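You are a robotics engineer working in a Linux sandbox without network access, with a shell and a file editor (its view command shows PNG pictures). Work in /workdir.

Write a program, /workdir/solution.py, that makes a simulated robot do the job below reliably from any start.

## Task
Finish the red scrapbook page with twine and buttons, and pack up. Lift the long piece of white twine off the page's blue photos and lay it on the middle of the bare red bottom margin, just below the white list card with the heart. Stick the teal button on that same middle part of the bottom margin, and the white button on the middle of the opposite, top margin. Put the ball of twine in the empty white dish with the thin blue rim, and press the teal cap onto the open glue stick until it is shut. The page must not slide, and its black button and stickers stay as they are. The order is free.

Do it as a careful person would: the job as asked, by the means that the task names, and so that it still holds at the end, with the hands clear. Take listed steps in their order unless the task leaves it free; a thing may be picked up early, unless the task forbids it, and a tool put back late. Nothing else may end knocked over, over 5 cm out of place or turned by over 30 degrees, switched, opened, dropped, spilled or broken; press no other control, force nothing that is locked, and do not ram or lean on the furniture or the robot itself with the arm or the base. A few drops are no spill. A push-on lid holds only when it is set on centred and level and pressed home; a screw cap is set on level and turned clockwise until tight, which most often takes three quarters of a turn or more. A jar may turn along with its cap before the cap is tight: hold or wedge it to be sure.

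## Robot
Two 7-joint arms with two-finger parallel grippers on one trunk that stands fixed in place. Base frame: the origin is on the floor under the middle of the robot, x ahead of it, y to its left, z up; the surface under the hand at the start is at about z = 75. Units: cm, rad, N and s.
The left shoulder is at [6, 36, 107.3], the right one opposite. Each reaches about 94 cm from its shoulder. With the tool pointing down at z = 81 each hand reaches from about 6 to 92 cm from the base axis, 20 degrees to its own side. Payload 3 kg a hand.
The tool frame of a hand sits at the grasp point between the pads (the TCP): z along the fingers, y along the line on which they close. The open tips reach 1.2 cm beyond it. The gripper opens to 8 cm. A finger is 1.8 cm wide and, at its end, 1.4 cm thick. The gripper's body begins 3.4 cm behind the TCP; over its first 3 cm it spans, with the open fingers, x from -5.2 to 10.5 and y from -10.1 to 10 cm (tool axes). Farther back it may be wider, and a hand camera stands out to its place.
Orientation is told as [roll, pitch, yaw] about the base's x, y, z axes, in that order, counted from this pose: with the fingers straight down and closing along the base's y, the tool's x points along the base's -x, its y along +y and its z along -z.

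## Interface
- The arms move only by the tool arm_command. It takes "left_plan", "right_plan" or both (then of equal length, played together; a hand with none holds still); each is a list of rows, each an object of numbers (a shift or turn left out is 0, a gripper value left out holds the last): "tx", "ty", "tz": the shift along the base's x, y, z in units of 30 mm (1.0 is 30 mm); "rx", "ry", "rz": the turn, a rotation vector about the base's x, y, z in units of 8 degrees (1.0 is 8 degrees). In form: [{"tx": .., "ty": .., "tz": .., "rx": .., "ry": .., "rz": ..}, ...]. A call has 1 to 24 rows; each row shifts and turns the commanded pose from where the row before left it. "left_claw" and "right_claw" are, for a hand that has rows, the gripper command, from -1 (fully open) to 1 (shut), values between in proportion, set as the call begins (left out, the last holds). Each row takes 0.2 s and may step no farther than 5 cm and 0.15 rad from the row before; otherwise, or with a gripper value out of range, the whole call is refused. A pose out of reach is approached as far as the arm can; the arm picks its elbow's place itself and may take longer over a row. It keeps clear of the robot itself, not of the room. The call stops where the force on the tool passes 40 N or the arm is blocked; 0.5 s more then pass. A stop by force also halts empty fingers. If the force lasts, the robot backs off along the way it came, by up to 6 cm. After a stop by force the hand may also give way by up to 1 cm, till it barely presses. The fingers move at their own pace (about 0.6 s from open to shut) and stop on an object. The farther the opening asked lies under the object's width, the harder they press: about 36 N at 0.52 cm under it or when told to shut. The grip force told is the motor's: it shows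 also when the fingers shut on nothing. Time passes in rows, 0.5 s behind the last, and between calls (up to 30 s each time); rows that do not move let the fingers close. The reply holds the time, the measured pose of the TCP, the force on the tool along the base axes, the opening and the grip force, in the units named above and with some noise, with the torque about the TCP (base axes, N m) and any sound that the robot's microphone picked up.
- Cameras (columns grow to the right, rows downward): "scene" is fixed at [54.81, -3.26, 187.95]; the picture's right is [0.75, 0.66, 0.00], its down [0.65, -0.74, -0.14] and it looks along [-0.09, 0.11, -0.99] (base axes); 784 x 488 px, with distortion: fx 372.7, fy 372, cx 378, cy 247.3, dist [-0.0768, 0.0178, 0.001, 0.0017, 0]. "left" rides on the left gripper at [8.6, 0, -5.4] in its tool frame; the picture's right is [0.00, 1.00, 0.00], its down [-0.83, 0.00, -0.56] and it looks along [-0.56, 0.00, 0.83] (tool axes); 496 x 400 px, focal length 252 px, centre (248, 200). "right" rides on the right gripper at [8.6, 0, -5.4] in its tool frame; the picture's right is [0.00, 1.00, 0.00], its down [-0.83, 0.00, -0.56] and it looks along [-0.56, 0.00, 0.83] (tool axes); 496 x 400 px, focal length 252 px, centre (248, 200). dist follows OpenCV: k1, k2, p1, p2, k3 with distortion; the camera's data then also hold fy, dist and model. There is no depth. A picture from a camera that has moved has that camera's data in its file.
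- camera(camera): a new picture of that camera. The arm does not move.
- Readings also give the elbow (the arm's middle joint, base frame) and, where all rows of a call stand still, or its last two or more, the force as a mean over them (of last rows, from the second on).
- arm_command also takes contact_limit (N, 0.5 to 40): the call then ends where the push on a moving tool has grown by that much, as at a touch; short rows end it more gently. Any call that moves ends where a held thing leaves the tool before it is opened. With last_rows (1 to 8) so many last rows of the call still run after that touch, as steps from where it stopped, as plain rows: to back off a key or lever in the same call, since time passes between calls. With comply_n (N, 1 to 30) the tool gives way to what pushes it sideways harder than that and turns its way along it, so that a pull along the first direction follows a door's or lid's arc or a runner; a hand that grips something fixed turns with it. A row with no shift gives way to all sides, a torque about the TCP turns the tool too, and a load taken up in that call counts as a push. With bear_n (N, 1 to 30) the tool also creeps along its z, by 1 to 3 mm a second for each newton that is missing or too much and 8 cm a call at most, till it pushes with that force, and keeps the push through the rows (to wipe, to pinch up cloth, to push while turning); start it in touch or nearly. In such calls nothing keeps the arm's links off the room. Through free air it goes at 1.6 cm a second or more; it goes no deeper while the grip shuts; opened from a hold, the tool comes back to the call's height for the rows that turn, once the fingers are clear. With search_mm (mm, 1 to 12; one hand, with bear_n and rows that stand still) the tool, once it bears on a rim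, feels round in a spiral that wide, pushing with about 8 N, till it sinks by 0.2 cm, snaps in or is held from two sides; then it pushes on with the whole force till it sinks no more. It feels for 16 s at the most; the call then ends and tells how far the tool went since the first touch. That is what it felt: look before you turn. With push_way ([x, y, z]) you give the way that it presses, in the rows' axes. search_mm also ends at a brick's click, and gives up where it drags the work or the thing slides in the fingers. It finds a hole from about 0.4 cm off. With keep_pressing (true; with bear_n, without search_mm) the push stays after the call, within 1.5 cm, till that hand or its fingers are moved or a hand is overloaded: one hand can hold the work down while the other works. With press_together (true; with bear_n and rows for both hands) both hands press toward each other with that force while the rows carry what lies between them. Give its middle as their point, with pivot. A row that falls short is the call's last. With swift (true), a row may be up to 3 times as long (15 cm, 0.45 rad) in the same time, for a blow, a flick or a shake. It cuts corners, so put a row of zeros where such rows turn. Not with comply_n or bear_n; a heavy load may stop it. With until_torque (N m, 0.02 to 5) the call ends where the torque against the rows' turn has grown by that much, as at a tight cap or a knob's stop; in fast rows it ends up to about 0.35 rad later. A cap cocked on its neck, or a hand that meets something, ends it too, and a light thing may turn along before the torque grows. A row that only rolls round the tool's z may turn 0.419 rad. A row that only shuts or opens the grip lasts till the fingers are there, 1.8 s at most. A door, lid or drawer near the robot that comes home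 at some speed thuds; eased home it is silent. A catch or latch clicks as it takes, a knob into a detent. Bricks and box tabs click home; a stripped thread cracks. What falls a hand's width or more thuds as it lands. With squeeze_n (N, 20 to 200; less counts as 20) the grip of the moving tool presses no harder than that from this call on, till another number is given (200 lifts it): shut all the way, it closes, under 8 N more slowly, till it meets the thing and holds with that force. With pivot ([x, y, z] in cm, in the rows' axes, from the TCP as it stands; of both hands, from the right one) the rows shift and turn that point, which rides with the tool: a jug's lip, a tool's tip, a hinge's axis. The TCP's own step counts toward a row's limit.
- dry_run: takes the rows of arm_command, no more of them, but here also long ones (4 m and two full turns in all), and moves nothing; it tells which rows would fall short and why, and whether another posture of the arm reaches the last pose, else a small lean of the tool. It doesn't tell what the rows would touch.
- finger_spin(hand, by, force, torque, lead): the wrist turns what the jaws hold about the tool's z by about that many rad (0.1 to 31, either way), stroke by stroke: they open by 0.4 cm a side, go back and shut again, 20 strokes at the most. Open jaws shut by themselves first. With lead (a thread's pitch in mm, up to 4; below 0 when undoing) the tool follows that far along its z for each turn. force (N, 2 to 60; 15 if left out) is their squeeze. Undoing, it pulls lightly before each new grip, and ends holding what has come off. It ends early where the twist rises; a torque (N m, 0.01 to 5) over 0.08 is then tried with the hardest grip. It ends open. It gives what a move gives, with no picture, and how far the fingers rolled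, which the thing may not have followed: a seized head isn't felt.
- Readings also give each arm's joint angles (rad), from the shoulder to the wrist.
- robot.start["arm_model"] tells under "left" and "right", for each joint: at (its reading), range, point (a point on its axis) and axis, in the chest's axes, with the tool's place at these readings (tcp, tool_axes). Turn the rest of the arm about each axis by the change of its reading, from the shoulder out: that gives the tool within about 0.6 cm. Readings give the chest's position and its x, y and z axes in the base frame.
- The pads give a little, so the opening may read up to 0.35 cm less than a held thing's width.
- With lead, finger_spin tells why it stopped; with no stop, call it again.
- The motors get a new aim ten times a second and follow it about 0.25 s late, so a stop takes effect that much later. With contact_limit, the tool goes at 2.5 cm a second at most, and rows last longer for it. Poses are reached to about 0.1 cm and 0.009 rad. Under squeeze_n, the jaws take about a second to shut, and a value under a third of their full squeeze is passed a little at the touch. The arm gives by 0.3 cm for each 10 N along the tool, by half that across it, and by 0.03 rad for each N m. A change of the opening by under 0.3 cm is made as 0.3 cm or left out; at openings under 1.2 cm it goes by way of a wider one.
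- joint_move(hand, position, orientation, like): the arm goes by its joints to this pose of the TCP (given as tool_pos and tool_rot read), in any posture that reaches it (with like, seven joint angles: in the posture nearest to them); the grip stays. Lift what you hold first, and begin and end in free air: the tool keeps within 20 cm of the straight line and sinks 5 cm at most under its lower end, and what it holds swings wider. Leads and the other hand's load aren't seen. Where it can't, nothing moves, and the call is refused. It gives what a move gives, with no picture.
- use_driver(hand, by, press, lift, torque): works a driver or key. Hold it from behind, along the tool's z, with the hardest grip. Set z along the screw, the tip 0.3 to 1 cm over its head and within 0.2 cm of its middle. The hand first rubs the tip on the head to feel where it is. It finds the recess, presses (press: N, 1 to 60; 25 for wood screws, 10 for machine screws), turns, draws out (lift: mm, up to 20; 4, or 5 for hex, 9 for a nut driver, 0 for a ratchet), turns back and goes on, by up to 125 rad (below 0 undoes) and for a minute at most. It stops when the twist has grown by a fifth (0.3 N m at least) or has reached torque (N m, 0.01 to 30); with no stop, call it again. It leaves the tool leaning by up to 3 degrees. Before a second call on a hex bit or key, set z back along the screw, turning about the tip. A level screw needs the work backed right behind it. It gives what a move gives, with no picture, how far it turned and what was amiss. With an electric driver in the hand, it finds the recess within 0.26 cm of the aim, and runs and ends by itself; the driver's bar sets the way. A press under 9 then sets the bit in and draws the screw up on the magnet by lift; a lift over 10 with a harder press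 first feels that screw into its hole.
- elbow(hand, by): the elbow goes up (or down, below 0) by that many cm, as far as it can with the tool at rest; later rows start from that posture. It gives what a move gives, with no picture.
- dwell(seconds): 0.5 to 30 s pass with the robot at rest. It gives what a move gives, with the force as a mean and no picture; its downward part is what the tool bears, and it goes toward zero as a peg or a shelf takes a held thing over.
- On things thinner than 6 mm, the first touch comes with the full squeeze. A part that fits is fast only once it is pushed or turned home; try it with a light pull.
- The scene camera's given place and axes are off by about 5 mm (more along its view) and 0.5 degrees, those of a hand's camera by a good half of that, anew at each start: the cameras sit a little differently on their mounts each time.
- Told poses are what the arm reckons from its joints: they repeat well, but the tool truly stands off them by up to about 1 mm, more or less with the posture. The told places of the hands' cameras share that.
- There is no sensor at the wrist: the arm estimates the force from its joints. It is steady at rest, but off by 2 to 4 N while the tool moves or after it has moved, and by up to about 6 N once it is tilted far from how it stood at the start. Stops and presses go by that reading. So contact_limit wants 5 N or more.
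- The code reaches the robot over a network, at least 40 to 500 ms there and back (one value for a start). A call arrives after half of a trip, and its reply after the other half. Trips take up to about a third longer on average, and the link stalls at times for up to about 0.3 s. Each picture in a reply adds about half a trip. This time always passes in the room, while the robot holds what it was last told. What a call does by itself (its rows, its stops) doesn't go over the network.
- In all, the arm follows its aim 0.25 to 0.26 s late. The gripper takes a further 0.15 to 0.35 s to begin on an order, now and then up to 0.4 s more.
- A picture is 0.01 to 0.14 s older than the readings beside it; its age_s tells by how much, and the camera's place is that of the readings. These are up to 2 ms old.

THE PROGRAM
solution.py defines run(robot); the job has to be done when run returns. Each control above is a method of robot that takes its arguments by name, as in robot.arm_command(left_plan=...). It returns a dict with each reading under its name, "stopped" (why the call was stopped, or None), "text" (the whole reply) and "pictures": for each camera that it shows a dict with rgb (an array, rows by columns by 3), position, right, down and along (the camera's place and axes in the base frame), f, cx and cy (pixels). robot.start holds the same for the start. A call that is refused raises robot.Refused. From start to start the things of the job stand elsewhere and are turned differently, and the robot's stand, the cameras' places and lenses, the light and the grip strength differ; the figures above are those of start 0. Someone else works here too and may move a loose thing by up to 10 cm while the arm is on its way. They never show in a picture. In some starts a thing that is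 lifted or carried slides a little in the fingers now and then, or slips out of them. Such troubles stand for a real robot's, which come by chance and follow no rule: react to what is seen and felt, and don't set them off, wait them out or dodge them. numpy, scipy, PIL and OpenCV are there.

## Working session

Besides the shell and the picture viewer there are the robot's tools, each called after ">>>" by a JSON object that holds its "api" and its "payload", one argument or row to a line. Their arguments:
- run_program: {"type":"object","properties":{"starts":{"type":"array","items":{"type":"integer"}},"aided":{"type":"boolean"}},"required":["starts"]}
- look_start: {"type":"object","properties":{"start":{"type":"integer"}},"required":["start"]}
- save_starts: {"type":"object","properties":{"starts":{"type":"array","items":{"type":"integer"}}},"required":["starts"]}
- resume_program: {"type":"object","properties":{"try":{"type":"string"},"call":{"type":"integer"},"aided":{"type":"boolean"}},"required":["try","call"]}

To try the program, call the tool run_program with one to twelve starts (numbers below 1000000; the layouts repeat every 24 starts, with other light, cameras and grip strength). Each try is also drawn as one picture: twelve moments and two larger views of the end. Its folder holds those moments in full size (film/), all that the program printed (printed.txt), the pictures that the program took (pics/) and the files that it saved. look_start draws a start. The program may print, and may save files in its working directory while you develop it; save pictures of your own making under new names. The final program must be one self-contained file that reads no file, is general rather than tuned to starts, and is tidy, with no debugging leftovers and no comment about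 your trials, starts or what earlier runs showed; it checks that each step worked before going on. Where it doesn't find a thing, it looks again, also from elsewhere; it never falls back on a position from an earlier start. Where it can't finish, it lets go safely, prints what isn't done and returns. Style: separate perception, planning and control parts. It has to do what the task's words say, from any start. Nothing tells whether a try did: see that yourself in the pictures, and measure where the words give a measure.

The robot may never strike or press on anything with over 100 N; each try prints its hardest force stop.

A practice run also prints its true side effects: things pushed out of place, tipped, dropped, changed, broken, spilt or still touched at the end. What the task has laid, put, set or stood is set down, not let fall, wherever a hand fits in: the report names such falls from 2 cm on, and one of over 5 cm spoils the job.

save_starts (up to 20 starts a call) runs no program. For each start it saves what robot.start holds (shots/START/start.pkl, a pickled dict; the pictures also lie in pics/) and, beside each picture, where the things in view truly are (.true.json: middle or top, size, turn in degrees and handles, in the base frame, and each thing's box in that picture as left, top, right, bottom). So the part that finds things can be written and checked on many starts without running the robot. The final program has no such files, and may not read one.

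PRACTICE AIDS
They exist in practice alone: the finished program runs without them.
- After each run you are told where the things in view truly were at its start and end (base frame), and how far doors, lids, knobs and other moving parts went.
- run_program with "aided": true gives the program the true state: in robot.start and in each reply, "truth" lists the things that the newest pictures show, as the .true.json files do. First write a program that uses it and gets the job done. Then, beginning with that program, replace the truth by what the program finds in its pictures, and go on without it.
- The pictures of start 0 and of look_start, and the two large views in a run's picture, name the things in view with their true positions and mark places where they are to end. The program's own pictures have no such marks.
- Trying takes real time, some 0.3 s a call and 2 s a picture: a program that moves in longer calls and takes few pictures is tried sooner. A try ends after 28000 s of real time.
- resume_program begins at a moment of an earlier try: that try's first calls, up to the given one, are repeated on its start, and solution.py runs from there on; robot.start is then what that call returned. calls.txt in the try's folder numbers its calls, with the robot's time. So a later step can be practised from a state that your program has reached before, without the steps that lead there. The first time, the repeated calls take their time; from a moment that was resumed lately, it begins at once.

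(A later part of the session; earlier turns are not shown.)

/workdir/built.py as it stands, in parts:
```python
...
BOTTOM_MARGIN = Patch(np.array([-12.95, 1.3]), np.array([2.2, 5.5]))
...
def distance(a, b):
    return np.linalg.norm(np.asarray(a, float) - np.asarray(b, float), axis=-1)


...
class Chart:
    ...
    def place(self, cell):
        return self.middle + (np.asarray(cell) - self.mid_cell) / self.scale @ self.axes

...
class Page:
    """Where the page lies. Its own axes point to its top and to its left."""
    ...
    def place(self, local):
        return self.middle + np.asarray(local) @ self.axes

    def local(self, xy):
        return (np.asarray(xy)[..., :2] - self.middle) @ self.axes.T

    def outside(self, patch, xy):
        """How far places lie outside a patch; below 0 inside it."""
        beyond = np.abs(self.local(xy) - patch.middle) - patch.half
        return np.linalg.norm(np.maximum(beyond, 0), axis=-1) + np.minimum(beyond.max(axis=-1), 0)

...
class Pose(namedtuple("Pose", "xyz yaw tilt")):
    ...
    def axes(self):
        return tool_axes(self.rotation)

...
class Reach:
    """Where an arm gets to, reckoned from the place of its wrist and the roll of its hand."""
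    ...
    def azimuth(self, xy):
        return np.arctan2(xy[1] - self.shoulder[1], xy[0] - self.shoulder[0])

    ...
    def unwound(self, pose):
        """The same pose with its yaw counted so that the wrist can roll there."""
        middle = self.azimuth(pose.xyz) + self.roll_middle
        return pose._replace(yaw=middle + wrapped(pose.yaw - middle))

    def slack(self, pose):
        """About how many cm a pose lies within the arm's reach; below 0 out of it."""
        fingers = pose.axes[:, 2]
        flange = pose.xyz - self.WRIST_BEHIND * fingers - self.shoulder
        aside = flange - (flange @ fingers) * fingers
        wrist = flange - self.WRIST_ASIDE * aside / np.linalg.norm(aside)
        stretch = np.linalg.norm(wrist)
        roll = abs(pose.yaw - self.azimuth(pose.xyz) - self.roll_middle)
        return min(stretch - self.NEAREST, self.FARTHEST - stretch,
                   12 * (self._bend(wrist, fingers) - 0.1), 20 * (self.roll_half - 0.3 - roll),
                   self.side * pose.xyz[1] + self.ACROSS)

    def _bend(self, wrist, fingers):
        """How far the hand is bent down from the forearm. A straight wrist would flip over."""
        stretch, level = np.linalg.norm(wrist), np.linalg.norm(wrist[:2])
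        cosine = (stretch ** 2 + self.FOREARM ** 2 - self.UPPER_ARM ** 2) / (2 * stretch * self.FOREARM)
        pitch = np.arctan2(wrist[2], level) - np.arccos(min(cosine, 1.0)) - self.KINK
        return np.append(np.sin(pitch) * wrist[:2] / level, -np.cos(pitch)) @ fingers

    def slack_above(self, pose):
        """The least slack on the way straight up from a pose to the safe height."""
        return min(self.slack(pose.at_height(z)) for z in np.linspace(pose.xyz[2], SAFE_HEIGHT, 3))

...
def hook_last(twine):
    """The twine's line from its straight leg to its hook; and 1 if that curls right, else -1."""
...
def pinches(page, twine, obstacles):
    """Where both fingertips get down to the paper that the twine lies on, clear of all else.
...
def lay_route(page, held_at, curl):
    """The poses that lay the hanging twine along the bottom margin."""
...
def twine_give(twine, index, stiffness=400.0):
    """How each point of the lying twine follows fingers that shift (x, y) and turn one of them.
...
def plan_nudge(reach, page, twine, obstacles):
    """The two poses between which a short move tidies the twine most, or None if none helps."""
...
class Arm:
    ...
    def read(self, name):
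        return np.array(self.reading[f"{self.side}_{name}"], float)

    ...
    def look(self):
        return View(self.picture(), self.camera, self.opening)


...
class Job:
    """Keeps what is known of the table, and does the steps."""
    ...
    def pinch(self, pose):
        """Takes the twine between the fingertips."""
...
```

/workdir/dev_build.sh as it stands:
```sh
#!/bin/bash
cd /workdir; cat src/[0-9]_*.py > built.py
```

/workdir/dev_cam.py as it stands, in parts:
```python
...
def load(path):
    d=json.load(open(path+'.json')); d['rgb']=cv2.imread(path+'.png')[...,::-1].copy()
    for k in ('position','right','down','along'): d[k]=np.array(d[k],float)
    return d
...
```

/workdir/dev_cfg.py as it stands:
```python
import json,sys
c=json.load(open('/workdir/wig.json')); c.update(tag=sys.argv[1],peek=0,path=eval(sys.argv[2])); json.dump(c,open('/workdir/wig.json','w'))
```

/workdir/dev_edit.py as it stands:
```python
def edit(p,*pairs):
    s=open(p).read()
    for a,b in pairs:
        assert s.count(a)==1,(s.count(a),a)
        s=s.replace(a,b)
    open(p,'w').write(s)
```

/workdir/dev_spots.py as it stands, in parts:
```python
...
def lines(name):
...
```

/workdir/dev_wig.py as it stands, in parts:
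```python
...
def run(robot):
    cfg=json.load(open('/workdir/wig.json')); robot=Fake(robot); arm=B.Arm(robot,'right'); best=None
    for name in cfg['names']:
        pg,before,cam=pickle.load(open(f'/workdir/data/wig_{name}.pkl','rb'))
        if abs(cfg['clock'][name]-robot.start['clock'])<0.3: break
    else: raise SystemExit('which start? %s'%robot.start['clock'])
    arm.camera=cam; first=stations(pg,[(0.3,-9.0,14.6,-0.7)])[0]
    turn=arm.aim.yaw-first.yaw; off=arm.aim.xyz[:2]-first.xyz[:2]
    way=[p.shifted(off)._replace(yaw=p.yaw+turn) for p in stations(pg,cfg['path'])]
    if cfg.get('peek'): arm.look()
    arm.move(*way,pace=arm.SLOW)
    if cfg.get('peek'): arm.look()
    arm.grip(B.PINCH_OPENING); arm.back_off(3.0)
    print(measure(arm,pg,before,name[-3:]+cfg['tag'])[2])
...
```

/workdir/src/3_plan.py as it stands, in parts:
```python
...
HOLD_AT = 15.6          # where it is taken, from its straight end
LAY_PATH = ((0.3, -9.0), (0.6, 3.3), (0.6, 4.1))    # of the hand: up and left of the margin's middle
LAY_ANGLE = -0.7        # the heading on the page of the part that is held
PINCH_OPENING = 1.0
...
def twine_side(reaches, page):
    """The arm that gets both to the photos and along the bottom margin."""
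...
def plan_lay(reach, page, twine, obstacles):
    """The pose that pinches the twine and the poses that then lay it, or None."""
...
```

>>> {"api": "resume_program", "payload": {
  "try": "027_start150",
  "call": 87
}}

```text
start 150: the program ran to its end; ended at 209 s after 7 calls; force stops 0; side effects: none; picture: runs/029_start150/film.png
truly, at the start (base frame, cm): long piece of twine middle [67.8, -3.1, 75.5]; page bottom margin top [56.8, 5.4, 75.0], turned -95.0 degrees; self-adhesive button middle [46.4, 3.8, 75.3], turned -143.0 degrees; page top margin top [82.5, -0.4, 75.0], turned -95.0 degrees; self-adhesive button middle [41.3, 10.5, 75.3], turned -101.0 degrees; ball of twine middle [46.2, 38.4, 78.3], turned 71.0 degrees; bead dish middle [33.5, 53.7, 76.2], turned -157.0 degrees; glue stick middle [35.6, -16.3, 79.1], turned 0.0 degrees; film strip paper middle [59.3, 33.9, 75.0], its own corners [[56.6, 34.8, 75.0], [57.7, 31.6, 75.0], [62.0, 33.1, 75.0], [61.0, 36.3, 75.0]], 100% lying open; paper camera middle [59.3, 36.2, 75.2], its own corners [[57.5, 38.4, 75.2], [56.4, 35.8, 75.2], [61.1, 33.9, 75.2], [62.2, 36.5, 75.3]], 100% lying open; paper pennant middle [59.6, 36.7, 75.2], its own corners [[58.3, 36.7, 75.2], [58.3, 36.5, 75.2], [61.4, 35.5, 75.3], [60.4, 38.1, 75.2]], 100% lying open; black paper offcut middle [56.6, 38.6, 75.0], its own corners [[52.5, 39.2, 75.0], [55.8, 35.1, 75.0], [60.4, 37.5, 75.0], [57.6, 42.7, 75.0]], 100% lying open; paper film frame middle [63.2, 35.6, 75.3], its own corners [[61.7, 36.1, 75.2], [62.1, 34.4, 75.2], [64.6, 35.1, 75.3], [64.2, 36.9, 75.3]], 100% lying open; brown tape roll middle [68.7, 28.6, 75.3], turned -90.0 degrees; round paper tag middle [62.7, 37.9, 75.3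], its own corners [[60.8, 39.8, 75.2], [60.7, 35.8, 75.3], [64.7, 36.0, 75.4], [64.7, 40.1, 75.3]], 100% lying open; paper label middle [56.9, 40.8, 75.2], its own corners [[56.9, 42.2, 75.2], [56.4, 39.5, 75.2], [56.9, 39.3, 75.2], [57.4, 42.1, 75.2]], 100% lying open
truly, at the end (base frame, cm): long piece of twine middle [56.8, 6.4, 75.1]; page bottom margin top [56.9, 5.5, 75.0], turned -95.0 degrees; self-adhesive button middle [46.4, 3.8, 75.3], turned -143.0 degrees; page top margin top [82.6, -0.3, 75.0], turned -95.0 degrees; self-adhesive button middle [41.3, 10.5, 75.3], turned -101.0 degrees; ball of twine middle [33.4, 53.8, 79.1], turned 101.0 degrees; bead dish middle [33.5, 53.7, 76.2], turned -157.0 degrees; self-adhesive button middle [62.2, 7.6, 75.4], turned -70.0 degrees; heart sticker middle [65.4, 5.0, 75.2], turned -90.0 degrees; short piece of twine middle [64.2, 8.7, 75.3]; scrapbook page middle [69.8, 3.0, 75.2], turned -95.0 degrees; ticket booth sticker middle [68.4, -8.1, 75.6], turned -90.0 degrees; star sticker middle [80.4, 10.0, 75.3], turned -90.0 degrees; brown tape roll middle [68.7, 28.6, 75.3], turned -90.0 degrees; checked paper scrap middle [91.2, 8.0, 75.0], its own corners [[90.1, 12.5, 75.0], [88.8, 4.1, 75.0], [92.3, 3.5, 75.0], [93.6, 11.9, 75.0]], 100% lying open; film strip paper middle [59.3, 33.9, 75.0], its own corners [[56.6, 34.8, 75.0], [57.7, 31.6, 75.0], [62.0, 33.1, 75.0], [61.0, 36.3, 75.0]], 100% lying open
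150b slid [0.14 0.04] share 0.70 tail -93 u -2.3..3.1 l -6.8..5.5 spot [ 0.06 -0.  ] 0.38
```

```bash
cd /workdir && cat > dev_lays.py <<'E'
import cv2,glob,numpy as np,sys
F=[f for f in sorted(glob.glob('runs/*/lay_*.png')) if f[5:8]>=sys.argv[1]]
T=[cv2.imread(f) for f in F]; n=min(4,len(T)); T+=[T[0]*0]*(-len(T)%n); cv2.imwrite('view/a.png',np.vstack([np.hstack(T[k:k+n]) for k in range(0,len(T),n)]))
E
python dev_lays.py 028
```

```text
(no output)
```

View /workdir/view/a.png

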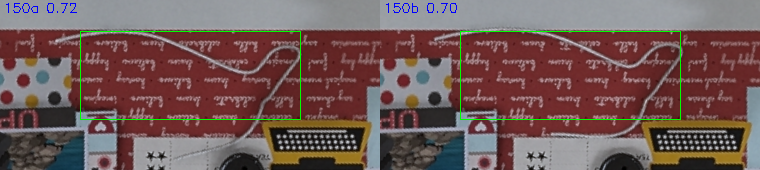

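```bash
cd /workdir && cat > /tmp/nud.py <<'E'
import sys; sys.path.insert(0,'/workdir')
import pickle,numpy as np,built as B,cv2
np.set_printoptions(precision=2,suppress=True,linewidth=200)
L=pickle.load(open('/tmp/lines.pkl','rb')); st=pickle.load(open('/workdir/shots/0/start.pkl','rb')); m=st['arm_model']['right']
reach=B.Reach(np.add(st['chest position'],m['point'][0]),m['range'][-1]); T=[]
for n in '026_128 026_139 027_140 027_141 027_144 027_150 027_151 027_146'.split():
    k,mid,a,t,im=L[n][0]; p=B.Page(mid,a); im=cv2.resize(im,None,fx=1,fy=1).copy(); px=lambda xy:np.int32(((p.local(xy)-B.BOTTOM_MARGIN.middle)*20+(180,260))[...,::-1])
    way=B.plan_nudge(reach,p,t,[])
    for i,pose in B.pinches(p,t,[]): cv2.circle(im,tuple(map(int,px(pose.xyz))),1,(255,255,0),-1)
    if way:
        i=B.distance(t,way[0].xyz[:2]).argmin(); mv=np.r_[(way[1].xyz-way[0].xyz)[:2],way[1].yaw-way[0].yaw]; t2=t+B.twine_give(t,i)@mv
        cv2.polylines(im,[px(t2)],False,(0,255,255),1); cv2.arrowedLine(im,tuple(map(int,px(way[0].xyz))),tuple(map(int,px(way[1].xyz))),(255,0,0),2)
        print(n,p.local(way[0].xyz)-B.BOTTOM_MARGIN.middle,mv[:2]@p.axes.T,mv[2],'share %.2f -> %.2f'%tuple((p.outside(B.BOTTOM_MARGIN,x)<0.1).mean() for x in (t,t2)))
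    else: print(n,None)
    h=B.BOTTOM_MARGIN.half*20; cv2.rectangle(im,(int(260-h[1]),int(180-h[0])),(int(260+h[1]),int(180+h[0])),(0,255,0),1); T.append(im[105:275,70:450])
cv2.imwrite('view/a.png',np.vstack([np.hstack(T[:4]),np.hstack(T[4:])]))
E
python /tmp/nud.py
```

```text
026_128 [-1.16 -3.47] [0.2 1.4] 0.0 share 0.75 -> 0.75
026_139 [-1.37 -4.22] [-0.2  0.6] 0.0 share 0.82 -> 0.92
027_140 [0.05 2.53] [-0.6  0.2] 0.24999999999999978 share 0.72 -> 0.74
027_141 [-0.77 -6.7 ] [0.2 1.8] -2.220446049250313e-16 share 0.71 -> 0.74
027_144 [-1.55 -2.08] [0.2 1.4] 0.0 share 0.71 -> 0.71
027_150 [-0.4   2.18] [-0.6  1. ] 0.25 share 0.72 -> 0.69
027_151 [-0.17  2.33] [-0.6  1. ] 0.2500000000000002 share 0.73 -> 0.71
027_146 [-0.54 -2.91] [1.  2.2] -0.4999999999999998 share 0.90 -> 1.00
```

View /workdir/view/a.png

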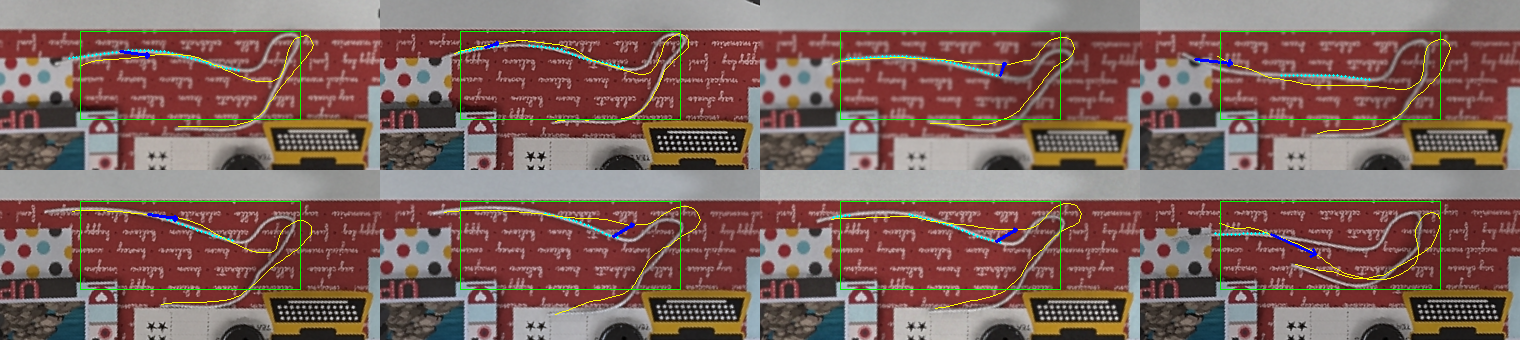

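```bash
cd /workdir && python dev_cfg.py c "[(0.0,-9.3,14.6,-1.05),(0.0,-9.3,12.6,-1.05),(0.1,3.0,3.5,-1.05),(0.1,3.8,0.7,-1.05),(0.1,3.8,0.25,-1.05)]"
```

```text
(no output)
```

>>> {"api": "resume_program", "payload": {
  "try": "027_start150",
  "call": 87
}}

```text
start 150: the program ran to its end; ended at 208 s after 7 calls; force stops 0; side effects: none; picture: runs/030_start150/film.png
truly, at the start (base frame, cm): long piece of twine middle [67.8, -3.1, 75.5]; page bottom margin top [56.8, 5.4, 75.0], turned -95.0 degrees; self-adhesive button middle [46.4, 3.8, 75.3], turned -143.0 degrees; page top margin top [82.5, -0.4, 75.0], turned -95.0 degrees; self-adhesive button middle [41.3, 10.5, 75.3], turned -101.0 degrees; ball of twine middle [46.2, 38.4, 78.3], turned 71.0 degrees; bead dish middle [33.5, 53.7, 76.2], turned -157.0 degrees; glue stick middle [35.6, -16.3, 79.1], turned 0.0 degrees; film strip paper middle [59.3, 33.9, 75.0], its own corners [[56.6, 34.8, 75.0], [57.7, 31.6, 75.0], [62.0, 33.1, 75.0], [61.0, 36.3, 75.0]], 100% lying open; paper camera middle [59.3, 36.2, 75.2], its own corners [[57.5, 38.4, 75.2], [56.4, 35.8, 75.2], [61.1, 33.9, 75.2], [62.2, 36.5, 75.3]], 100% lying open; paper pennant middle [59.6, 36.7, 75.2], its own corners [[58.3, 36.7, 75.2], [58.3, 36.5, 75.2], [61.4, 35.5, 75.3], [60.4, 38.1, 75.2]], 100% lying open; black paper offcut middle [56.6, 38.6, 75.0], its own corners [[52.5, 39.2, 75.0], [55.8, 35.1, 75.0], [60.4, 37.5, 75.0], [57.6, 42.7, 75.0]], 100% lying open; paper film frame middle [63.2, 35.6, 75.3], its own corners [[61.7, 36.1, 75.2], [62.1, 34.4, 75.2], [64.6, 35.1, 75.3], [64.2, 36.9, 75.3]], 100% lying open; brown tape roll middle [68.7, 28.6, 75.3], turned -90.0 degrees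; round paper tag middle [62.7, 37.9, 75.3], its own corners [[60.8, 39.8, 75.2], [60.7, 35.8, 75.3], [64.7, 36.0, 75.4], [64.7, 40.1, 75.3]], 100% lying open; paper label middle [56.9, 40.8, 75.2], its own corners [[56.9, 42.2, 75.2], [56.4, 39.5, 75.2], [56.9, 39.3, 75.2], [57.4, 42.1, 75.2]], 100% lying open
truly, at the end (base frame, cm): long piece of twine middle [56.6, 6.2, 75.1]; page bottom margin top [56.9, 5.5, 75.0], turned -95.0 degrees; self-adhesive button middle [46.4, 3.8, 75.3], turned -143.0 degrees; page top margin top [82.6, -0.3, 75.0], turned -95.0 degrees; self-adhesive button middle [41.3, 10.5, 75.3], turned -101.0 degrees; ball of twine middle [33.4, 53.8, 79.1], turned 101.0 degrees; bead dish middle [33.5, 53.7, 76.2], turned -157.0 degrees; self-adhesive button middle [62.2, 7.6, 75.4], turned -70.0 degrees; heart sticker middle [65.4, 5.0, 75.2], turned -90.0 degrees; short piece of twine middle [64.2, 8.7, 75.3]; scrapbook page middle [69.8, 3.0, 75.2], turned -95.0 degrees; ticket booth sticker middle [68.4, -8.1, 75.6], turned -90.0 degrees; star sticker middle [80.4, 10.0, 75.3], turned -90.0 degrees; brown tape roll middle [68.7, 28.6, 75.3], turned -90.0 degrees; checked paper scrap middle [91.2, 8.0, 75.0], its own corners [[90.1, 12.5, 75.0], [88.8, 4.1, 75.0], [92.3, 3.5, 75.0], [93.6, 11.9, 75.0]], 100% lying open; film strip paper middle [59.3, 33.9, 75.0], its own corners [[56.6, 34.8, 75.0], [57.7, 31.6, 75.0], [62.0, 33.1, 75.0], [61.0, 36.3, 75.0]], 100% lying open
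150c slid [0.14 0.04] share 0.93 tail -101 u -2.2..2.2 l -6.9..5.6 spot [ 0.06 -0.  ] 0.38
```

>>> {"api": "resume_program", "payload": {
  "try": "027_start142",
  "call": 88
}}

```text
start 142: the program ran to its end; ended at 221 s after 7 calls; force stops 0; side effects: none; picture: runs/031_start142/film.png
truly, at the start (base frame, cm): long piece of twine middle [67.8, -3.1, 75.5]; page bottom margin top [56.8, 5.4, 75.0], turned -95.0 degrees; self-adhesive button middle [31.1, 0.2, 75.3], turned -52.0 degrees; page top margin top [82.5, -0.4, 75.0], turned -95.0 degrees; self-adhesive button middle [24.7, 3.9, 75.3], turned -146.0 degrees; ball of twine middle [43.2, 28.9, 78.3], turned -155.0 degrees; bead dish middle [28.4, 19.5, 76.2], turned 0.0 degrees; glue stick middle [28.5, -20.9, 79.1], turned -1.0 degrees; glue stick cap middle [42.0, -24.0, 76.7], turned -90.0 degrees; film strip paper middle [59.3, 33.9, 75.0], its own corners [[56.6, 34.8, 75.0], [57.7, 31.6, 75.0], [62.0, 33.1, 75.0], [61.0, 36.3, 75.0]], 100% lying open; self-adhesive button middle [67.0, -28.5, 75.3], turned -90.0 degrees; paper camera middle [59.3, 36.2, 75.2], its own corners [[57.5, 38.4, 75.2], [56.4, 35.8, 75.2], [61.1, 33.9, 75.2], [62.2, 36.5, 75.3]], 100% lying open; brown tape roll middle [68.7, 28.6, 75.3], turned -90.0 degrees; paper clock face middle [59.5, 36.6, 75.1], its own corners [[58.1, 37.9, 75.1], [58.1, 35.1, 75.1], [61.0, 35.2, 75.2], [61.0, 38.1, 75.2]], 100% lying open; paper pennant middle [59.6, 36.7, 75.2], its own corners [[58.3, 36.7, 75.2], [58.3, 36.5, 75.2], [61.4, 35.5, 75.3], [60.4, 38.1, 75.2]], 100% lying open; paper film frame middle [63.2, 35.6, 75.3], its own corners [[61.7, 36.1, 75.2], [62.1, 34.4, 75.2], [64.6, 35.1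, 75.3], [64.2, 36.9, 75.3]], 100% lying open
truly, at the end (base frame, cm): long piece of twine middle [56.0, 5.7, 75.1]; page bottom margin top [56.8, 5.5, 75.0], turned -95.0 degrees; self-adhesive button middle [31.1, 0.2, 75.3], turned -52.0 degrees; page top margin top [82.5, -0.4, 75.0], turned -95.0 degrees; self-adhesive button middle [24.7, 3.9, 75.3], turned -146.0 degrees; ball of twine middle [28.6, 19.5, 79.1], turned 180.0 degrees; bead dish middle [28.4, 19.5, 76.2], turned 0.0 degrees; glue stick middle [28.4, -20.9, 79.1], turned -1.0 degrees; self-adhesive button middle [62.1, 7.5, 75.4], turned -70.0 degrees; heart sticker middle [65.3, 5.0, 75.2], turned -90.0 degrees; short piece of twine middle [64.1, 8.7, 75.3]; scrapbook page middle [69.7, 3.0, 75.2], turned -95.0 degrees; ticket booth sticker middle [68.3, -8.1, 75.6], turned -90.0 degrees; star sticker middle [80.3, 10.0, 75.3], turned -90.0 degrees; brown tape roll middle [68.7, 28.6, 75.3], turned -90.0 degrees; checked paper scrap middle [91.2, 8.0, 75.0], its own corners [[90.1, 12.5, 75.0], [88.8, 4.1, 75.0], [92.3, 3.5, 75.0], [93.6, 11.9, 75.0]], 100% lying open
142c slid [0.02 0.02] share 0.91 tail -129 u -2.1..1.1 l -7.4..5.0 spot [ 0.31 -1.96] 0.37
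```

>>> {"api": "resume_program", "payload": {
  "try": "026_start138",
  "call": 88
}}

```text
start 138: the program ran to its end; ended at 210 s after 7 calls; force stops 0; side effects: none; picture: runs/032_start138/film.png
truly, at the start (base frame, cm): long piece of twine middle [67.8, -3.1, 75.5]; page bottom margin top [56.8, 5.4, 75.0], turned -95.0 degrees; self-adhesive button middle [47.4, -0.6, 75.3], turned -63.0 degrees; page top margin top [82.5, -0.4, 75.0], turned -95.0 degrees; self-adhesive button middle [45.0, 12.4, 75.3], turned -132.0 degrees; ball of twine middle [27.8, 4.4, 78.3], turned -73.0 degrees; bead dish middle [42.7, 49.3, 76.2], turned -97.0 degrees; glue stick middle [25.9, -19.6, 79.1], turned 60.0 degrees; glue stick cap middle [42.0, -24.0, 76.7], turned -90.0 degrees; self-adhesive button middle [67.0, -28.5, 75.3], turned -90.0 degrees; ticket booth sticker middle [68.3, -8.1, 75.6], turned -90.0 degrees; self-adhesive button middle [62.1, 7.5, 75.4], turned -70.0 degrees; film strip paper middle [59.3, 33.9, 75.0], its own corners [[56.6, 34.8, 75.0], [57.7, 31.6, 75.0], [62.0, 33.1, 75.0], [61.0, 36.3, 75.0]], 100% lying open; short piece of twine middle [64.1, 8.7, 75.3]; paper camera middle [59.3, 36.2, 75.2], its own corners [[57.5, 38.4, 75.2], [56.4, 35.8, 75.2], [61.1, 33.9, 75.2], [62.2, 36.5, 75.3]], 100% lying open; self-adhesive button middle [67.5, -33.5, 75.3], turned -65.0 degrees
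truly, at the end (base frame, cm): long piece of twine middle [55.7, 6.5, 75.1]; page bottom margin top [56.7, 5.4, 75.0], turned -95.0 degrees; self-adhesive button middle [47.4, -0.6, 75.3], turned -63.0 degrees; page top margin top [82.5, -0.4, 75.0], turned -95.0 degrees; self-adhesive button middle [45.0, 12.4, 75.3], turned -132.0 degrees; ball of twine middle [42.5, 49.3, 79.1], turned 3.0 degrees; bead dish middle [42.7, 49.3, 76.2], turned -97.0 degrees; glue stick middle [25.9, -19.6, 79.1], turned 60.0 degrees; self-adhesive button middle [62.1, 7.5, 75.4], turned -70.0 degrees; heart sticker middle [65.2, 5.0, 75.2], turned -90.0 degrees; short piece of twine middle [64.1, 8.7, 75.3]; scrapbook page middle [69.6, 3.0, 75.2], turned -95.0 degrees; ticket booth sticker middle [68.3, -8.1, 75.6], turned -90.0 degrees; star sticker middle [80.2, 10.0, 75.3], turned -90.0 degrees; brown tape roll middle [68.7, 28.6, 75.3], turned -90.0 degrees; checked paper scrap middle [91.2, 8.0, 75.0], its own corners [[90.1, 12.5, 75.0], [88.8, 4.1, 75.0], [92.3, 3.5, 75.0], [93.6, 11.9, 75.0]], 100% lying open
truly, parts that move: punch lever turns from -14 (shut) to 0 (open) degrees: -14 at the start, -14 to -14 on the way, -14 at the end
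138c slid [-0.02  0.01] share 0.87 tail -172 u -3.8..0.9 l -6.8..5.5 spot [ 0.12 -0.44] 0.36
```

```bash
cd /workdir && python dev_lays.py 030
```

```text
(no output)
```

View /workdir/view/a.png

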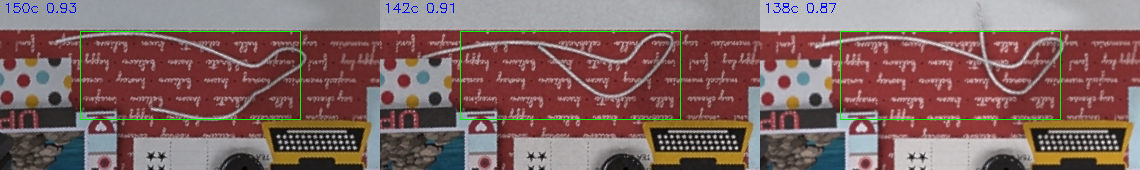

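```bash
cd /workdir && python - <<'E'
from dev_edit import edit
edit('src/3_plan.py',
("LAY_PATH = ((0.3, -9.0), (0.6, 3.3), (0.6, 4.1))","LAY_PATH = ((0.1, -9.2), (0.2, 3.2), (0.2, 4.0))"),
("LAY_ANGLE = -0.7 ","LAY_ANGLE = -1.0 "))
E
./dev_build.sh
cat > /tmp/layreach.py <<'E'
import sys; sys.path.insert(0,'/workdir')
import pickle,numpy as np,built as N,ckpt_027 as O,json,glob
np.set_printoptions(precision=2,suppress=True,linewidth=200)
P=pickle.load(open('/tmp/pinch.pkl','rb')); m,a,t,_=P['027_140']; loc=N.Page(m,a).local(t)
st=pickle.load(open('/workdir/shots/0/start.pkl','rb'))
seen=set()
for s in range(24):
    T=sum((json.load(open(f)) if isinstance(json.load(open(f)),list) else json.load(open(f)).get('things',[]) for f in glob.glob(f'/workdir/shots/{s}/**/*.true.json',recursive=True)),[])
    b=[x for x in T if x['name']=='page bottom margin']
    if not b: print(s,'?'); continue
    top=np.array(b[0].get('top',b[0].get('centre')))[:2]; key=tuple(top.round(0))
    if key in seen: continue
    seen.add(key); out=f'{s} {top}'
    for B in (O,N):
        R={k:B.Reach(np.add(st['chest position'],st['arm_model'][k]['point'][0]),st['arm_model'][k]['range'][-1]) for k in('left','right')}
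        pg=B.Page((0,0),np.radians(-5)); pg=B.Page(top-pg.place((-12.86,1.28)),pg.angle); side=B.twine_side(R,pg)
        w=B.plan_lay(R[side],pg,pg.place(loc),[])
        out+=f' | {side} '+('None' if w is None else f'yaw {w[0].yaw:.2f}>{w[-1].yaw:.2f} at {pg.local(w[0].xyz)} slack {min(map(R[side].slack_above,w)):.1f}')
    print(out)
E
python /tmp/layreach.py
```

```text
0 [56.8  5.4] | right yaw 1.94>-0.79 at [-5.32 -6.73] slack 5.4 | right yaw -1.20>2.05 at [-5.32 -6.73] slack 1.1
1 [61.8 -9.5] | right yaw -1.20>2.35 at [-5.32 -6.73] slack 5.4 | right yaw -1.20>2.05 at [-5.32 -6.73] slack 5.3
2 [56.8  5.5] | right yaw 1.94>-0.79 at [-5.32 -6.73] slack 5.3 | right yaw -1.20>2.05 at [-5.32 -6.73] slack 1.1
8 [61.8  5.4] | right yaw 1.94>-0.79 at [-5.32 -6.73] slack 5.7 | right yaw -1.20>2.05 at [-5.32 -6.73] slack 1.8
11 [56.8 -4.5] | right yaw 1.94>-0.79 at [-5.32 -6.73] slack 4.9 | right yaw -1.20>2.05 at [-5.32 -6.73] slack 3.9
12 [56.8 10.5] | right yaw 1.94>-0.79 at [-5.32 -6.73] slack 4.3 | right yaw 3.89>2.05 at [-5.17 -3.99] slack 1.3
13 [61.8  0.5] | right yaw 1.94>-0.79 at [-5.32 -6.73] slack 6.3 | right yaw -1.20>2.05 at [-5.32 -6.73] slack 3.1
20 [56.8  0.4] | right yaw 1.94>-0.79 at [-5.32 -6.73] slack 5.3 | right yaw -1.20>2.05 at [-5.32 -6.73] slack 2.5
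```

```bash
cd /workdir && cat >> /tmp/layreach.py <<'E'
print(st['arm_model']['right']['range'][-1],R['right'].roll_middle,R['right'].roll_half)
for top in ((56.8,5.4),(56.8,10.5),(61.8,5.4),(61.8,-9.5)):
    B=N; pg=B.Page((0,0),np.radians(-5)); pg=B.Page(np.array(top)-pg.place((-12.86,1.28)),pg.angle); r=R['right']
    tw,curl=B.hook_last(pg.place(loc)); i,p=min(B.pinches(pg,tw,[]),key=lambda o:abs(o[0]*.2-15.6))
    for turn in (0,np.pi):
        W=[r.unwound(q._replace(yaw=q.yaw+turn)) for q in [p]+B.lay_route(pg,15.6,curl)]
        print(top,turn>0,np.array([q.yaw for q in W]),np.array([r.slack_above(q) for q in W]),np.array([q.yaw-r.azimuth(q.xyz)-r.roll_middle for q in W]))
E
python /tmp/layreach.py | tail -9; python dev_wig.py 026_132
```

```text
[-3.64774, 2.07694] 0.7854000000000001 2.86234
(56.8, 5.4) False [ 1.94 -1.09 -1.09 -1.09 -1.09 -1.09] [ 5.83  2.34  2.34 -0.54 -0.7  -0.7 ] [ 0.63 -2.45 -2.45 -2.59 -2.6  -2.6 ]
(56.8, 5.4) True [-1.2   2.05  2.05  2.05  2.05  2.05] [1.11 6.79 6.57 6.58 6.36 6.31] [-2.51  0.7   0.7   0.55  0.54  0.54]
(56.8, 10.5) False [ 1.94 -1.09 -1.09 -1.09 -1.09 -1.09] [ 6.44  0.97  0.97 -1.62 -1.76 -1.76] [ 0.57 -2.51 -2.51 -2.64 -2.65 -2.65]
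(56.8, 10.5) True [-1.2   2.05  2.05  2.05  2.05  2.05] [-0.18  7.19  6.98  7.34  6.41  6.34] [-2.57  0.63  0.63  0.5   0.49  0.49]
(61.8, 5.4) False [ 1.94 -1.09 -1.09 -1.09 -1.09 -1.09] [6.85 3.19 3.19 0.38 0.22 0.22] [ 0.67 -2.4  -2.4  -2.54 -2.55 -2.55]
(61.8, 5.4) True [-1.2   2.05  2.05  2.05  2.05  2.05] [1.8  7.38 7.18 6.99 6.08 6.01] [-2.47  0.74  0.74  0.6   0.59  0.59]
(61.8, -9.5) False [ 1.94 -1.09 -1.09 -1.09 -1.09 -1.09] [5.57 6.55 6.32 4.07 3.86 3.86] [ 0.87 -2.18 -2.18 -2.36 -2.37 -2.37]
(61.8, -9.5) True [-1.2   2.05  2.05  2.05  2.05  2.05] [5.57 6.55 6.32 5.69 5.36 5.3 ] [-2.27  0.96  0.96  0.78  0.77  0.77]
026_132 resume at 91
```

```bash
cd /workdir && python - <<'E'
import json
from dev_edit import edit
c=json.load(open('wig.json')); n='026_132'
c['clock'][n]=[float(x.split()[1]) for x in open('runs/026_start132/calls.txt') if x.split()[0]=='91'][0]; c['names']=[n]+c['names']; print(c['clock']); json.dump(c,open('wig.json','w'))
edit('dev_wig.py',("    if cfg.get('peek'): arm.look()\n    arm.grip","    print('q',arm.read('joint angles'),'model roll %.2f'%(arm.aim.yaw-arm.reach.azimuth(arm.aim.xyz)-arm.reach.roll_middle))\n    arm.grip"))
E
python dev_cfg.py d "[(0.1,-9.2,14.6,-1.0),(0.1,-9.2,12.6,-1.0),(0.2,3.2,3.5,-1.0),(0.2,4.0,0.7,-1.0),(0.2,4.0,0.25,-1.0)]"
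```

```text
{'027_140': 206.9, '027_141': 198.5, '027_144': 190.8, '027_150': 190.3, '027_151': 193.2, '027_142': 202.1, '027_143': 187.0, '027_146': 202.5, '026_133': 265.9, '026_134': 411.6, '026_138': 192.6, '026_132': 216.6}
```

>>> {"api": "resume_program", "payload": {
  "try": "026_start132",
  "call": 91
}}

```text
start 132: the program ran to its end; ended at 241 s after 8 calls; force stops 0; side effects: none; picture: runs/033_start132/film.png
truly, at the start (base frame, cm): long piece of twine middle [67.8, 1.9, 75.5]; page bottom margin top [56.8, 10.4, 75.0], turned -95.0 degrees; self-adhesive button middle [45.9, 8.5, 75.3], turned -11.0 degrees; page top margin top [82.5, 4.6, 75.0], turned -95.0 degrees; self-adhesive button middle [28.4, 13.2, 75.3], turned -144.0 degrees; ball of twine middle [36.6, 11.9, 78.3], turned -156.0 degrees; bead dish middle [37.6, 47.1, 76.2], turned -10.0 degrees; glue stick middle [35.7, -14.9, 79.1], turned -102.0 degrees; self-adhesive button middle [67.0, -23.5, 75.3], turned -90.0 degrees; glue stick cap middle [42.0, -19.0, 76.7], turned -90.0 degrees; ticket booth sticker middle [68.3, -3.1, 75.6], turned -90.0 degrees; self-adhesive button middle [67.5, -28.5, 75.3], turned -65.0 degrees; self-adhesive button middle [62.1, 12.5, 75.4], turned -70.0 degrees; scrapbook page middle [69.6, 8.0, 75.2], turned -95.0 degrees; short piece of twine middle [64.1, 13.7, 75.3]; film strip paper middle [59.3, 38.9, 75.0], its own corners [[56.6, 39.8, 75.0], [57.7, 36.6, 75.0], [62.0, 38.1, 75.0], [61.0, 41.3, 75.0]], 100% lying open
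truly, at the end (base frame, cm): long piece of twine middle [56.2, 11.3, 75.1]; page bottom margin top [56.8, 10.5, 75.0], turned -95.0 degrees; self-adhesive button middle [45.9, 8.5, 75.3], turned -11.0 degrees; page top margin top [82.5, 4.6, 75.0], turned -95.0 degrees; ball of twine middle [37.7, 47.1, 79.1], turned -98.0 degrees; bead dish middle [37.6, 47.1, 76.2], turned -10.0 degrees; glue stick middle [35.8, -14.8, 79.1], turned -102.0 degrees; self-adhesive button middle [62.1, 12.6, 75.4], turned -70.0 degrees; short piece of twine middle [64.1, 13.7, 75.3]; heart sticker middle [65.3, 10.0, 75.2], turned -90.0 degrees; scrapbook page middle [69.6, 8.0, 75.2], turned -95.0 degrees; ticket booth sticker middle [68.3, -3.1, 75.6], turned -90.0 degrees; brown tape roll middle [68.7, 33.6, 75.3], turned -90.0 degrees; film strip paper middle [59.3, 38.9, 75.0], its own corners [[56.6, 39.8, 75.0], [57.7, 36.6, 75.0], [62.0, 38.1, 75.0], [61.0, 41.3, 75.0]], 100% lying open; star sticker middle [80.3, 15.0, 75.3], turned -90.0 degrees; paper camera middle [59.3, 41.2, 75.2], its own corners [[57.5, 43.4, 75.2], [56.4, 40.8, 75.2], [61.1, 38.9, 75.2], [62.2, 41.5, 75.3]], 100% lying open
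truly, parts that move: press crank turns from 0 (shut) to 360 (open) degrees: 0 at the start, 0 to 0 on the way, 0 at the end
q [ 0.78  0.96 -0.01  1.4   0.01  0.78  1.86] model roll -2.65
132d slid [-0.02 -0.02] share 0.90 tail -168 u -3.0..1.3 l -6.9..5.4 spot [ 0.56 -0.87] 0.36
```

```bash
cd /workdir && grep -h "carry_twine" runs/025_start*/log.txt | grep -o "q\[.*\]" | tr -d 'q[]' | awk '{a=$1<0?-$1:$1; b=$2<0?-$2:$2; if(a>m)m=a; if(b>n)n=b} END{print "max |q3|",m,"max |q5|",n}'; python - <<'E'
from dev_edit import edit
edit('src/3_plan.py',
('''        return min(stretch - self.NEAREST, self.FARTHEST - stretch,
                   12 * (self._bend(wrist, fingers) - 0.1), 20 * (self.roll_half - 0.3 - roll),
''','''        doubt = 0.3 if pose.tilt > 0.1 else 0.1     # this is the wrist's roll only for an upright hand
        return min(stretch - self.NEAREST, self.FARTHEST - stretch,
                   12 * (self._bend(wrist, fingers) - 0.1), 20 * (self.roll_half - doubt - roll),
'''))
E
./dev_build.sh; awk 'length>105' built.py; python /tmp/layreach.py | head -8; python dev_mock.py 0.05 0 8 12
```

```text
max |q3| 0.6 max |q5| 0.5
0 [56.8  5.4] | right yaw 1.94>-0.79 at [-5.32 -6.73] slack 5.4 | right yaw -1.20>2.05 at [-5.32 -6.73] slack 5.1
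1 [61.8 -9.5] | right yaw -1.20>2.35 at [-5.32 -6.73] slack 5.4 | right yaw 1.94>-1.09 at [-5.32 -6.73] slack 5.3
2 [56.8  5.5] | right yaw 1.94>-0.79 at [-5.32 -6.73] slack 5.3 | right yaw -1.20>2.05 at [-5.32 -6.73] slack 5.1
8 [61.8  5.4] | right yaw 1.94>-0.79 at [-5.32 -6.73] slack 5.7 | right yaw -1.20>2.05 at [-5.32 -6.73] slack 5.8
11 [56.8 -4.5] | right yaw 1.94>-0.79 at [-5.32 -6.73] slack 4.9 | right yaw 1.94>-1.09 at [-5.32 -6.73] slack 4.9
12 [56.8 10.5] | right yaw 1.94>-0.79 at [-5.32 -6.73] slack 4.3 | right yaw -1.20>2.05 at [-5.32 -6.73] slack 3.8
13 [61.8  0.5] | right yaw 1.94>-0.79 at [-5.32 -6.73] slack 6.3 | right yaw -1.20>2.05 at [-5.32 -6.73] slack 6.3
20 [56.8  0.4] | right yaw 1.94>-0.79 at [-5.32 -6.73] slack 5.3 | right yaw -1.20>2.05 at [-5.32 -6.73] slack 5.3
All done.
start 0 calls 183 time 400
All done.
start 8 calls 185 time 403
All done.
start 12 calls 227 time 478
```

```bash
cd /workdir; for f in runs/02[0-5]_start*/log.txt; do grep -B2 "left the tool" $f | sed "s|^|${f:5:12} |" | sed -E 's/stopped in (row [0-9]+).*left the tool.*/LEFT \1/; s/ F\[[^]]*\]//; s/ q\[[^]]*\]//' | cut -c1-170; done 2>/dev/null | head -60; grep -h "left the tool\|slipped" runs/026_start*/printed.txt runs/027_start*/printed.txt
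```

```text
020_start83/ 32 pack_ball/pick_up/grip arm l1 {'squeeze_n': 20, 'left_claw': 1.0} t66.9 p[42.84  6.32 79.01] w6.17 g17.3
020_start83/ 33 pack_ball/pick_up/carry arm l8  t69.1 p[42.84  6.33 83.07] w6.07 g17.7
020_start83/ 34 pack_ball/pick_up/carry arm l19  t71.2 p[40.95 21.06 83.19] w5.02 g0.1 STOP LEFT row 9
023_start96/ 112 stick_button/lay_button/pick_up/grip arm r1 {'squeeze_n': 25, 'right_claw': 1.0} t237.5 p[40.62 12.25 76.36] w2.18 g23.3
023_start96/ 113 stick_button/lay_button/pick_up/carry arm r5  t239.1 p[40.63 12.23 78.26] w2.18 g23.1
023_start96/ 114 stick_button/lay_button/pick_up/carry arm r13  t240.5 p[46.96 10.17 78.22] w0.0 g0.1 STOP LEFT row 4
023_start96/ --
023_start96/ 166 stick_button/lay_button/pick_up/grip arm r1 {'squeeze_n': 25, 'right_claw': 1.0} t348.7 p[47.81 -3.68 76.56] w2.89 g21.4
023_start96/ 167 stick_button/lay_button/pick_up/carry arm r5  t350.3 p[47.77 -3.7  78.56] w2.89 g21.1
023_start96/ 168 stick_button/lay_button/pick_up/carry arm r23  t355.6 p[82.78 -0.53 78.56] w2.29 g0.0 STOP LEFT row 23
024_start108 40 pack_ball/pick_up/grip arm l1 {'squeeze_n': 20, 'left_claw': 1.0} t79.4 p[36.8  11.76 79.1 ] w6.23 g17.2
024_start108 41 pack_ball/pick_up/carry arm l8  t82.3 p[36.76 11.68 82.99] w6.16 g19.8
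024_start108 42 pack_ball/pick_up/carry arm l24  t85.0 p[38.27 30.48 83.08] w2.55 g0.1 STOP LEFT row 11
024_start110 32 pack_ball/pick_up/grip arm l1 {'squeeze_n': 20, 'left_claw': 1.0} t75.9 p[37.51 19.06 79.14] w6.09 g20.8
024_start110 33 pack_ball/pick_up/carry arm l8  t78.3 p[37.45 19.03 83.09] w6.03 g19.8
024_start110 34 pack_ball/pick_up/carry arm l21  t81.0 p[44.52 36.25 83.09] w2.37 g0.0 STOP LEFT row 11
024_start113 160 stick_button/lay_button/pick_up/carry arm l5  t332.2 p[44.   -8.57 78.57] w2.86 g25.9
024_start113 161 stick_button/lay_button/pick_up/carry arm l24  t337.6 p[82.56  4.77 78.57] w2.29 g0.1
024_start113 162 stick_button/lay_button/pick_up/carry arm l2  t338.0 p[82.63  4.71 78.55] w0.0 g20.0 STOP LEFT row 1
024_start115 163 stick_button/lay_button/pick_up/grip arm l1 {'squeeze_n': 25, 'left_claw': 1.0} t352.8 p[ 47.15 -12.    76.55] w2.87 g23.8
024_start115 164 stick_button/lay_button/pick_up/carry arm l5  t354.4 p[ 47.09 -11.97  78.56] w2.87 g24.2
024_start115 165 stick_button/lay_button/pick_up/carry arm l24  t357.3 p[61.09 -6.89 78.56] w1.06 g0.0 STOP LEFT row 11
025_start123 40 pack_ball/pick_up/grip arm l1 {'squeeze_n': 20, 'left_claw': 1.0} t92.7 p[41.24 29.03 79.09] w6.22 g20.6
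025_start123 41 pack_ball/pick_up/carry arm l8  t95.2 p[41.37 29.01 83.09] w6.16 g18.8
025_start123 42 pack_ball/pick_up/carry arm l17  t97.1 p[39.35 22.83 83.18] w4.0 g0.1 STOP LEFT row 4
025_start124 130 stick_button/lay_button/pick_up/grip arm r1 {'squeeze_n': 25, 'right_claw': 1.0} t291.6 p[42.97 17.06 76.32] w2.18 g21.2
025_start124 131 stick_button/lay_button/pick_up/carry arm r5  t293.3 p[42.94 17.02 78.2 ] w2.18 g21.1
025_start124 132 stick_button/lay_button/pick_up/carry arm r14  t295.6 p[53.35  7.5  78.31] w0.0 g16.3 STOP LEFT row 9
025_start126 103 stick_button/lay_button/pick_up/grip arm r1 {'squeeze_n': 25, 'right_claw': 1.0} t244.3 p[41.36 10.34 76.33] w2.17 g22.5
025_start126 104 stick_button/lay_button/pick_up/carry arm r5  t246.1 p[41.33 10.33 78.25] w2.17 g23.4
025_start126 105 stick_button/lay_button/pick_up/carry arm r14  t249.4 p[56.33  4.96 78.25] w0.0 g0.1 STOP LEFT row 12
To stick on the teal button: the right hand was stopped in row 12 (right hand): the held thing left the tool; the commanded pose is now the measured one.
To stick on the teal button: the right hand was stopped in row 7 (right hand): the held thing left the tool; the commanded pose is now the measured one.
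To shut the glue stick: the right hand was stopped in row 7 (right hand): the held thing left the tool; the commanded pose is now the measured one.
```

```bash
cd /workdir && rm -rf /tmp/tickets && mkdir -p /tmp/tickets && chmod 777 /tmp/tickets && cat > solution.py <<'E'
import sys; sys.path.insert(0,'/workdir')
import dev_run, built as B, numpy as np
def tweak(n,spy):
    real=B.Job.lay_button; spot=B.button_spot; state={'first':True}
    def lay(job,name,margin):
        if name=='teal button' and state.pop('first',None) and n%4<3:
            if n%4==0: xy=job.page.place(B.BOTTOM_MARGIN.middle+(1.06,-3.7))
            else:
                l=job.page.local(job.twine)-B.BOTTOM_MARGIN.middle; leg=l[np.abs(l[:,1]+1.5)<0.3]; p=leg[leg[:,0].argmin()]
                xy=job.page.place(B.BOTTOM_MARGIN.middle+p+(0.8 if n%4==1 else 0.4,0))
            print('forced',n%4); B.button_spot=lambda *a:(xy,1.0)
        try: real(job,name,margin)
        finally: B.button_spot=spot
    B.Job.lay_button=lay
def run(robot): dev_run.run(robot,tweak)
E
```

```text
(no output)
```

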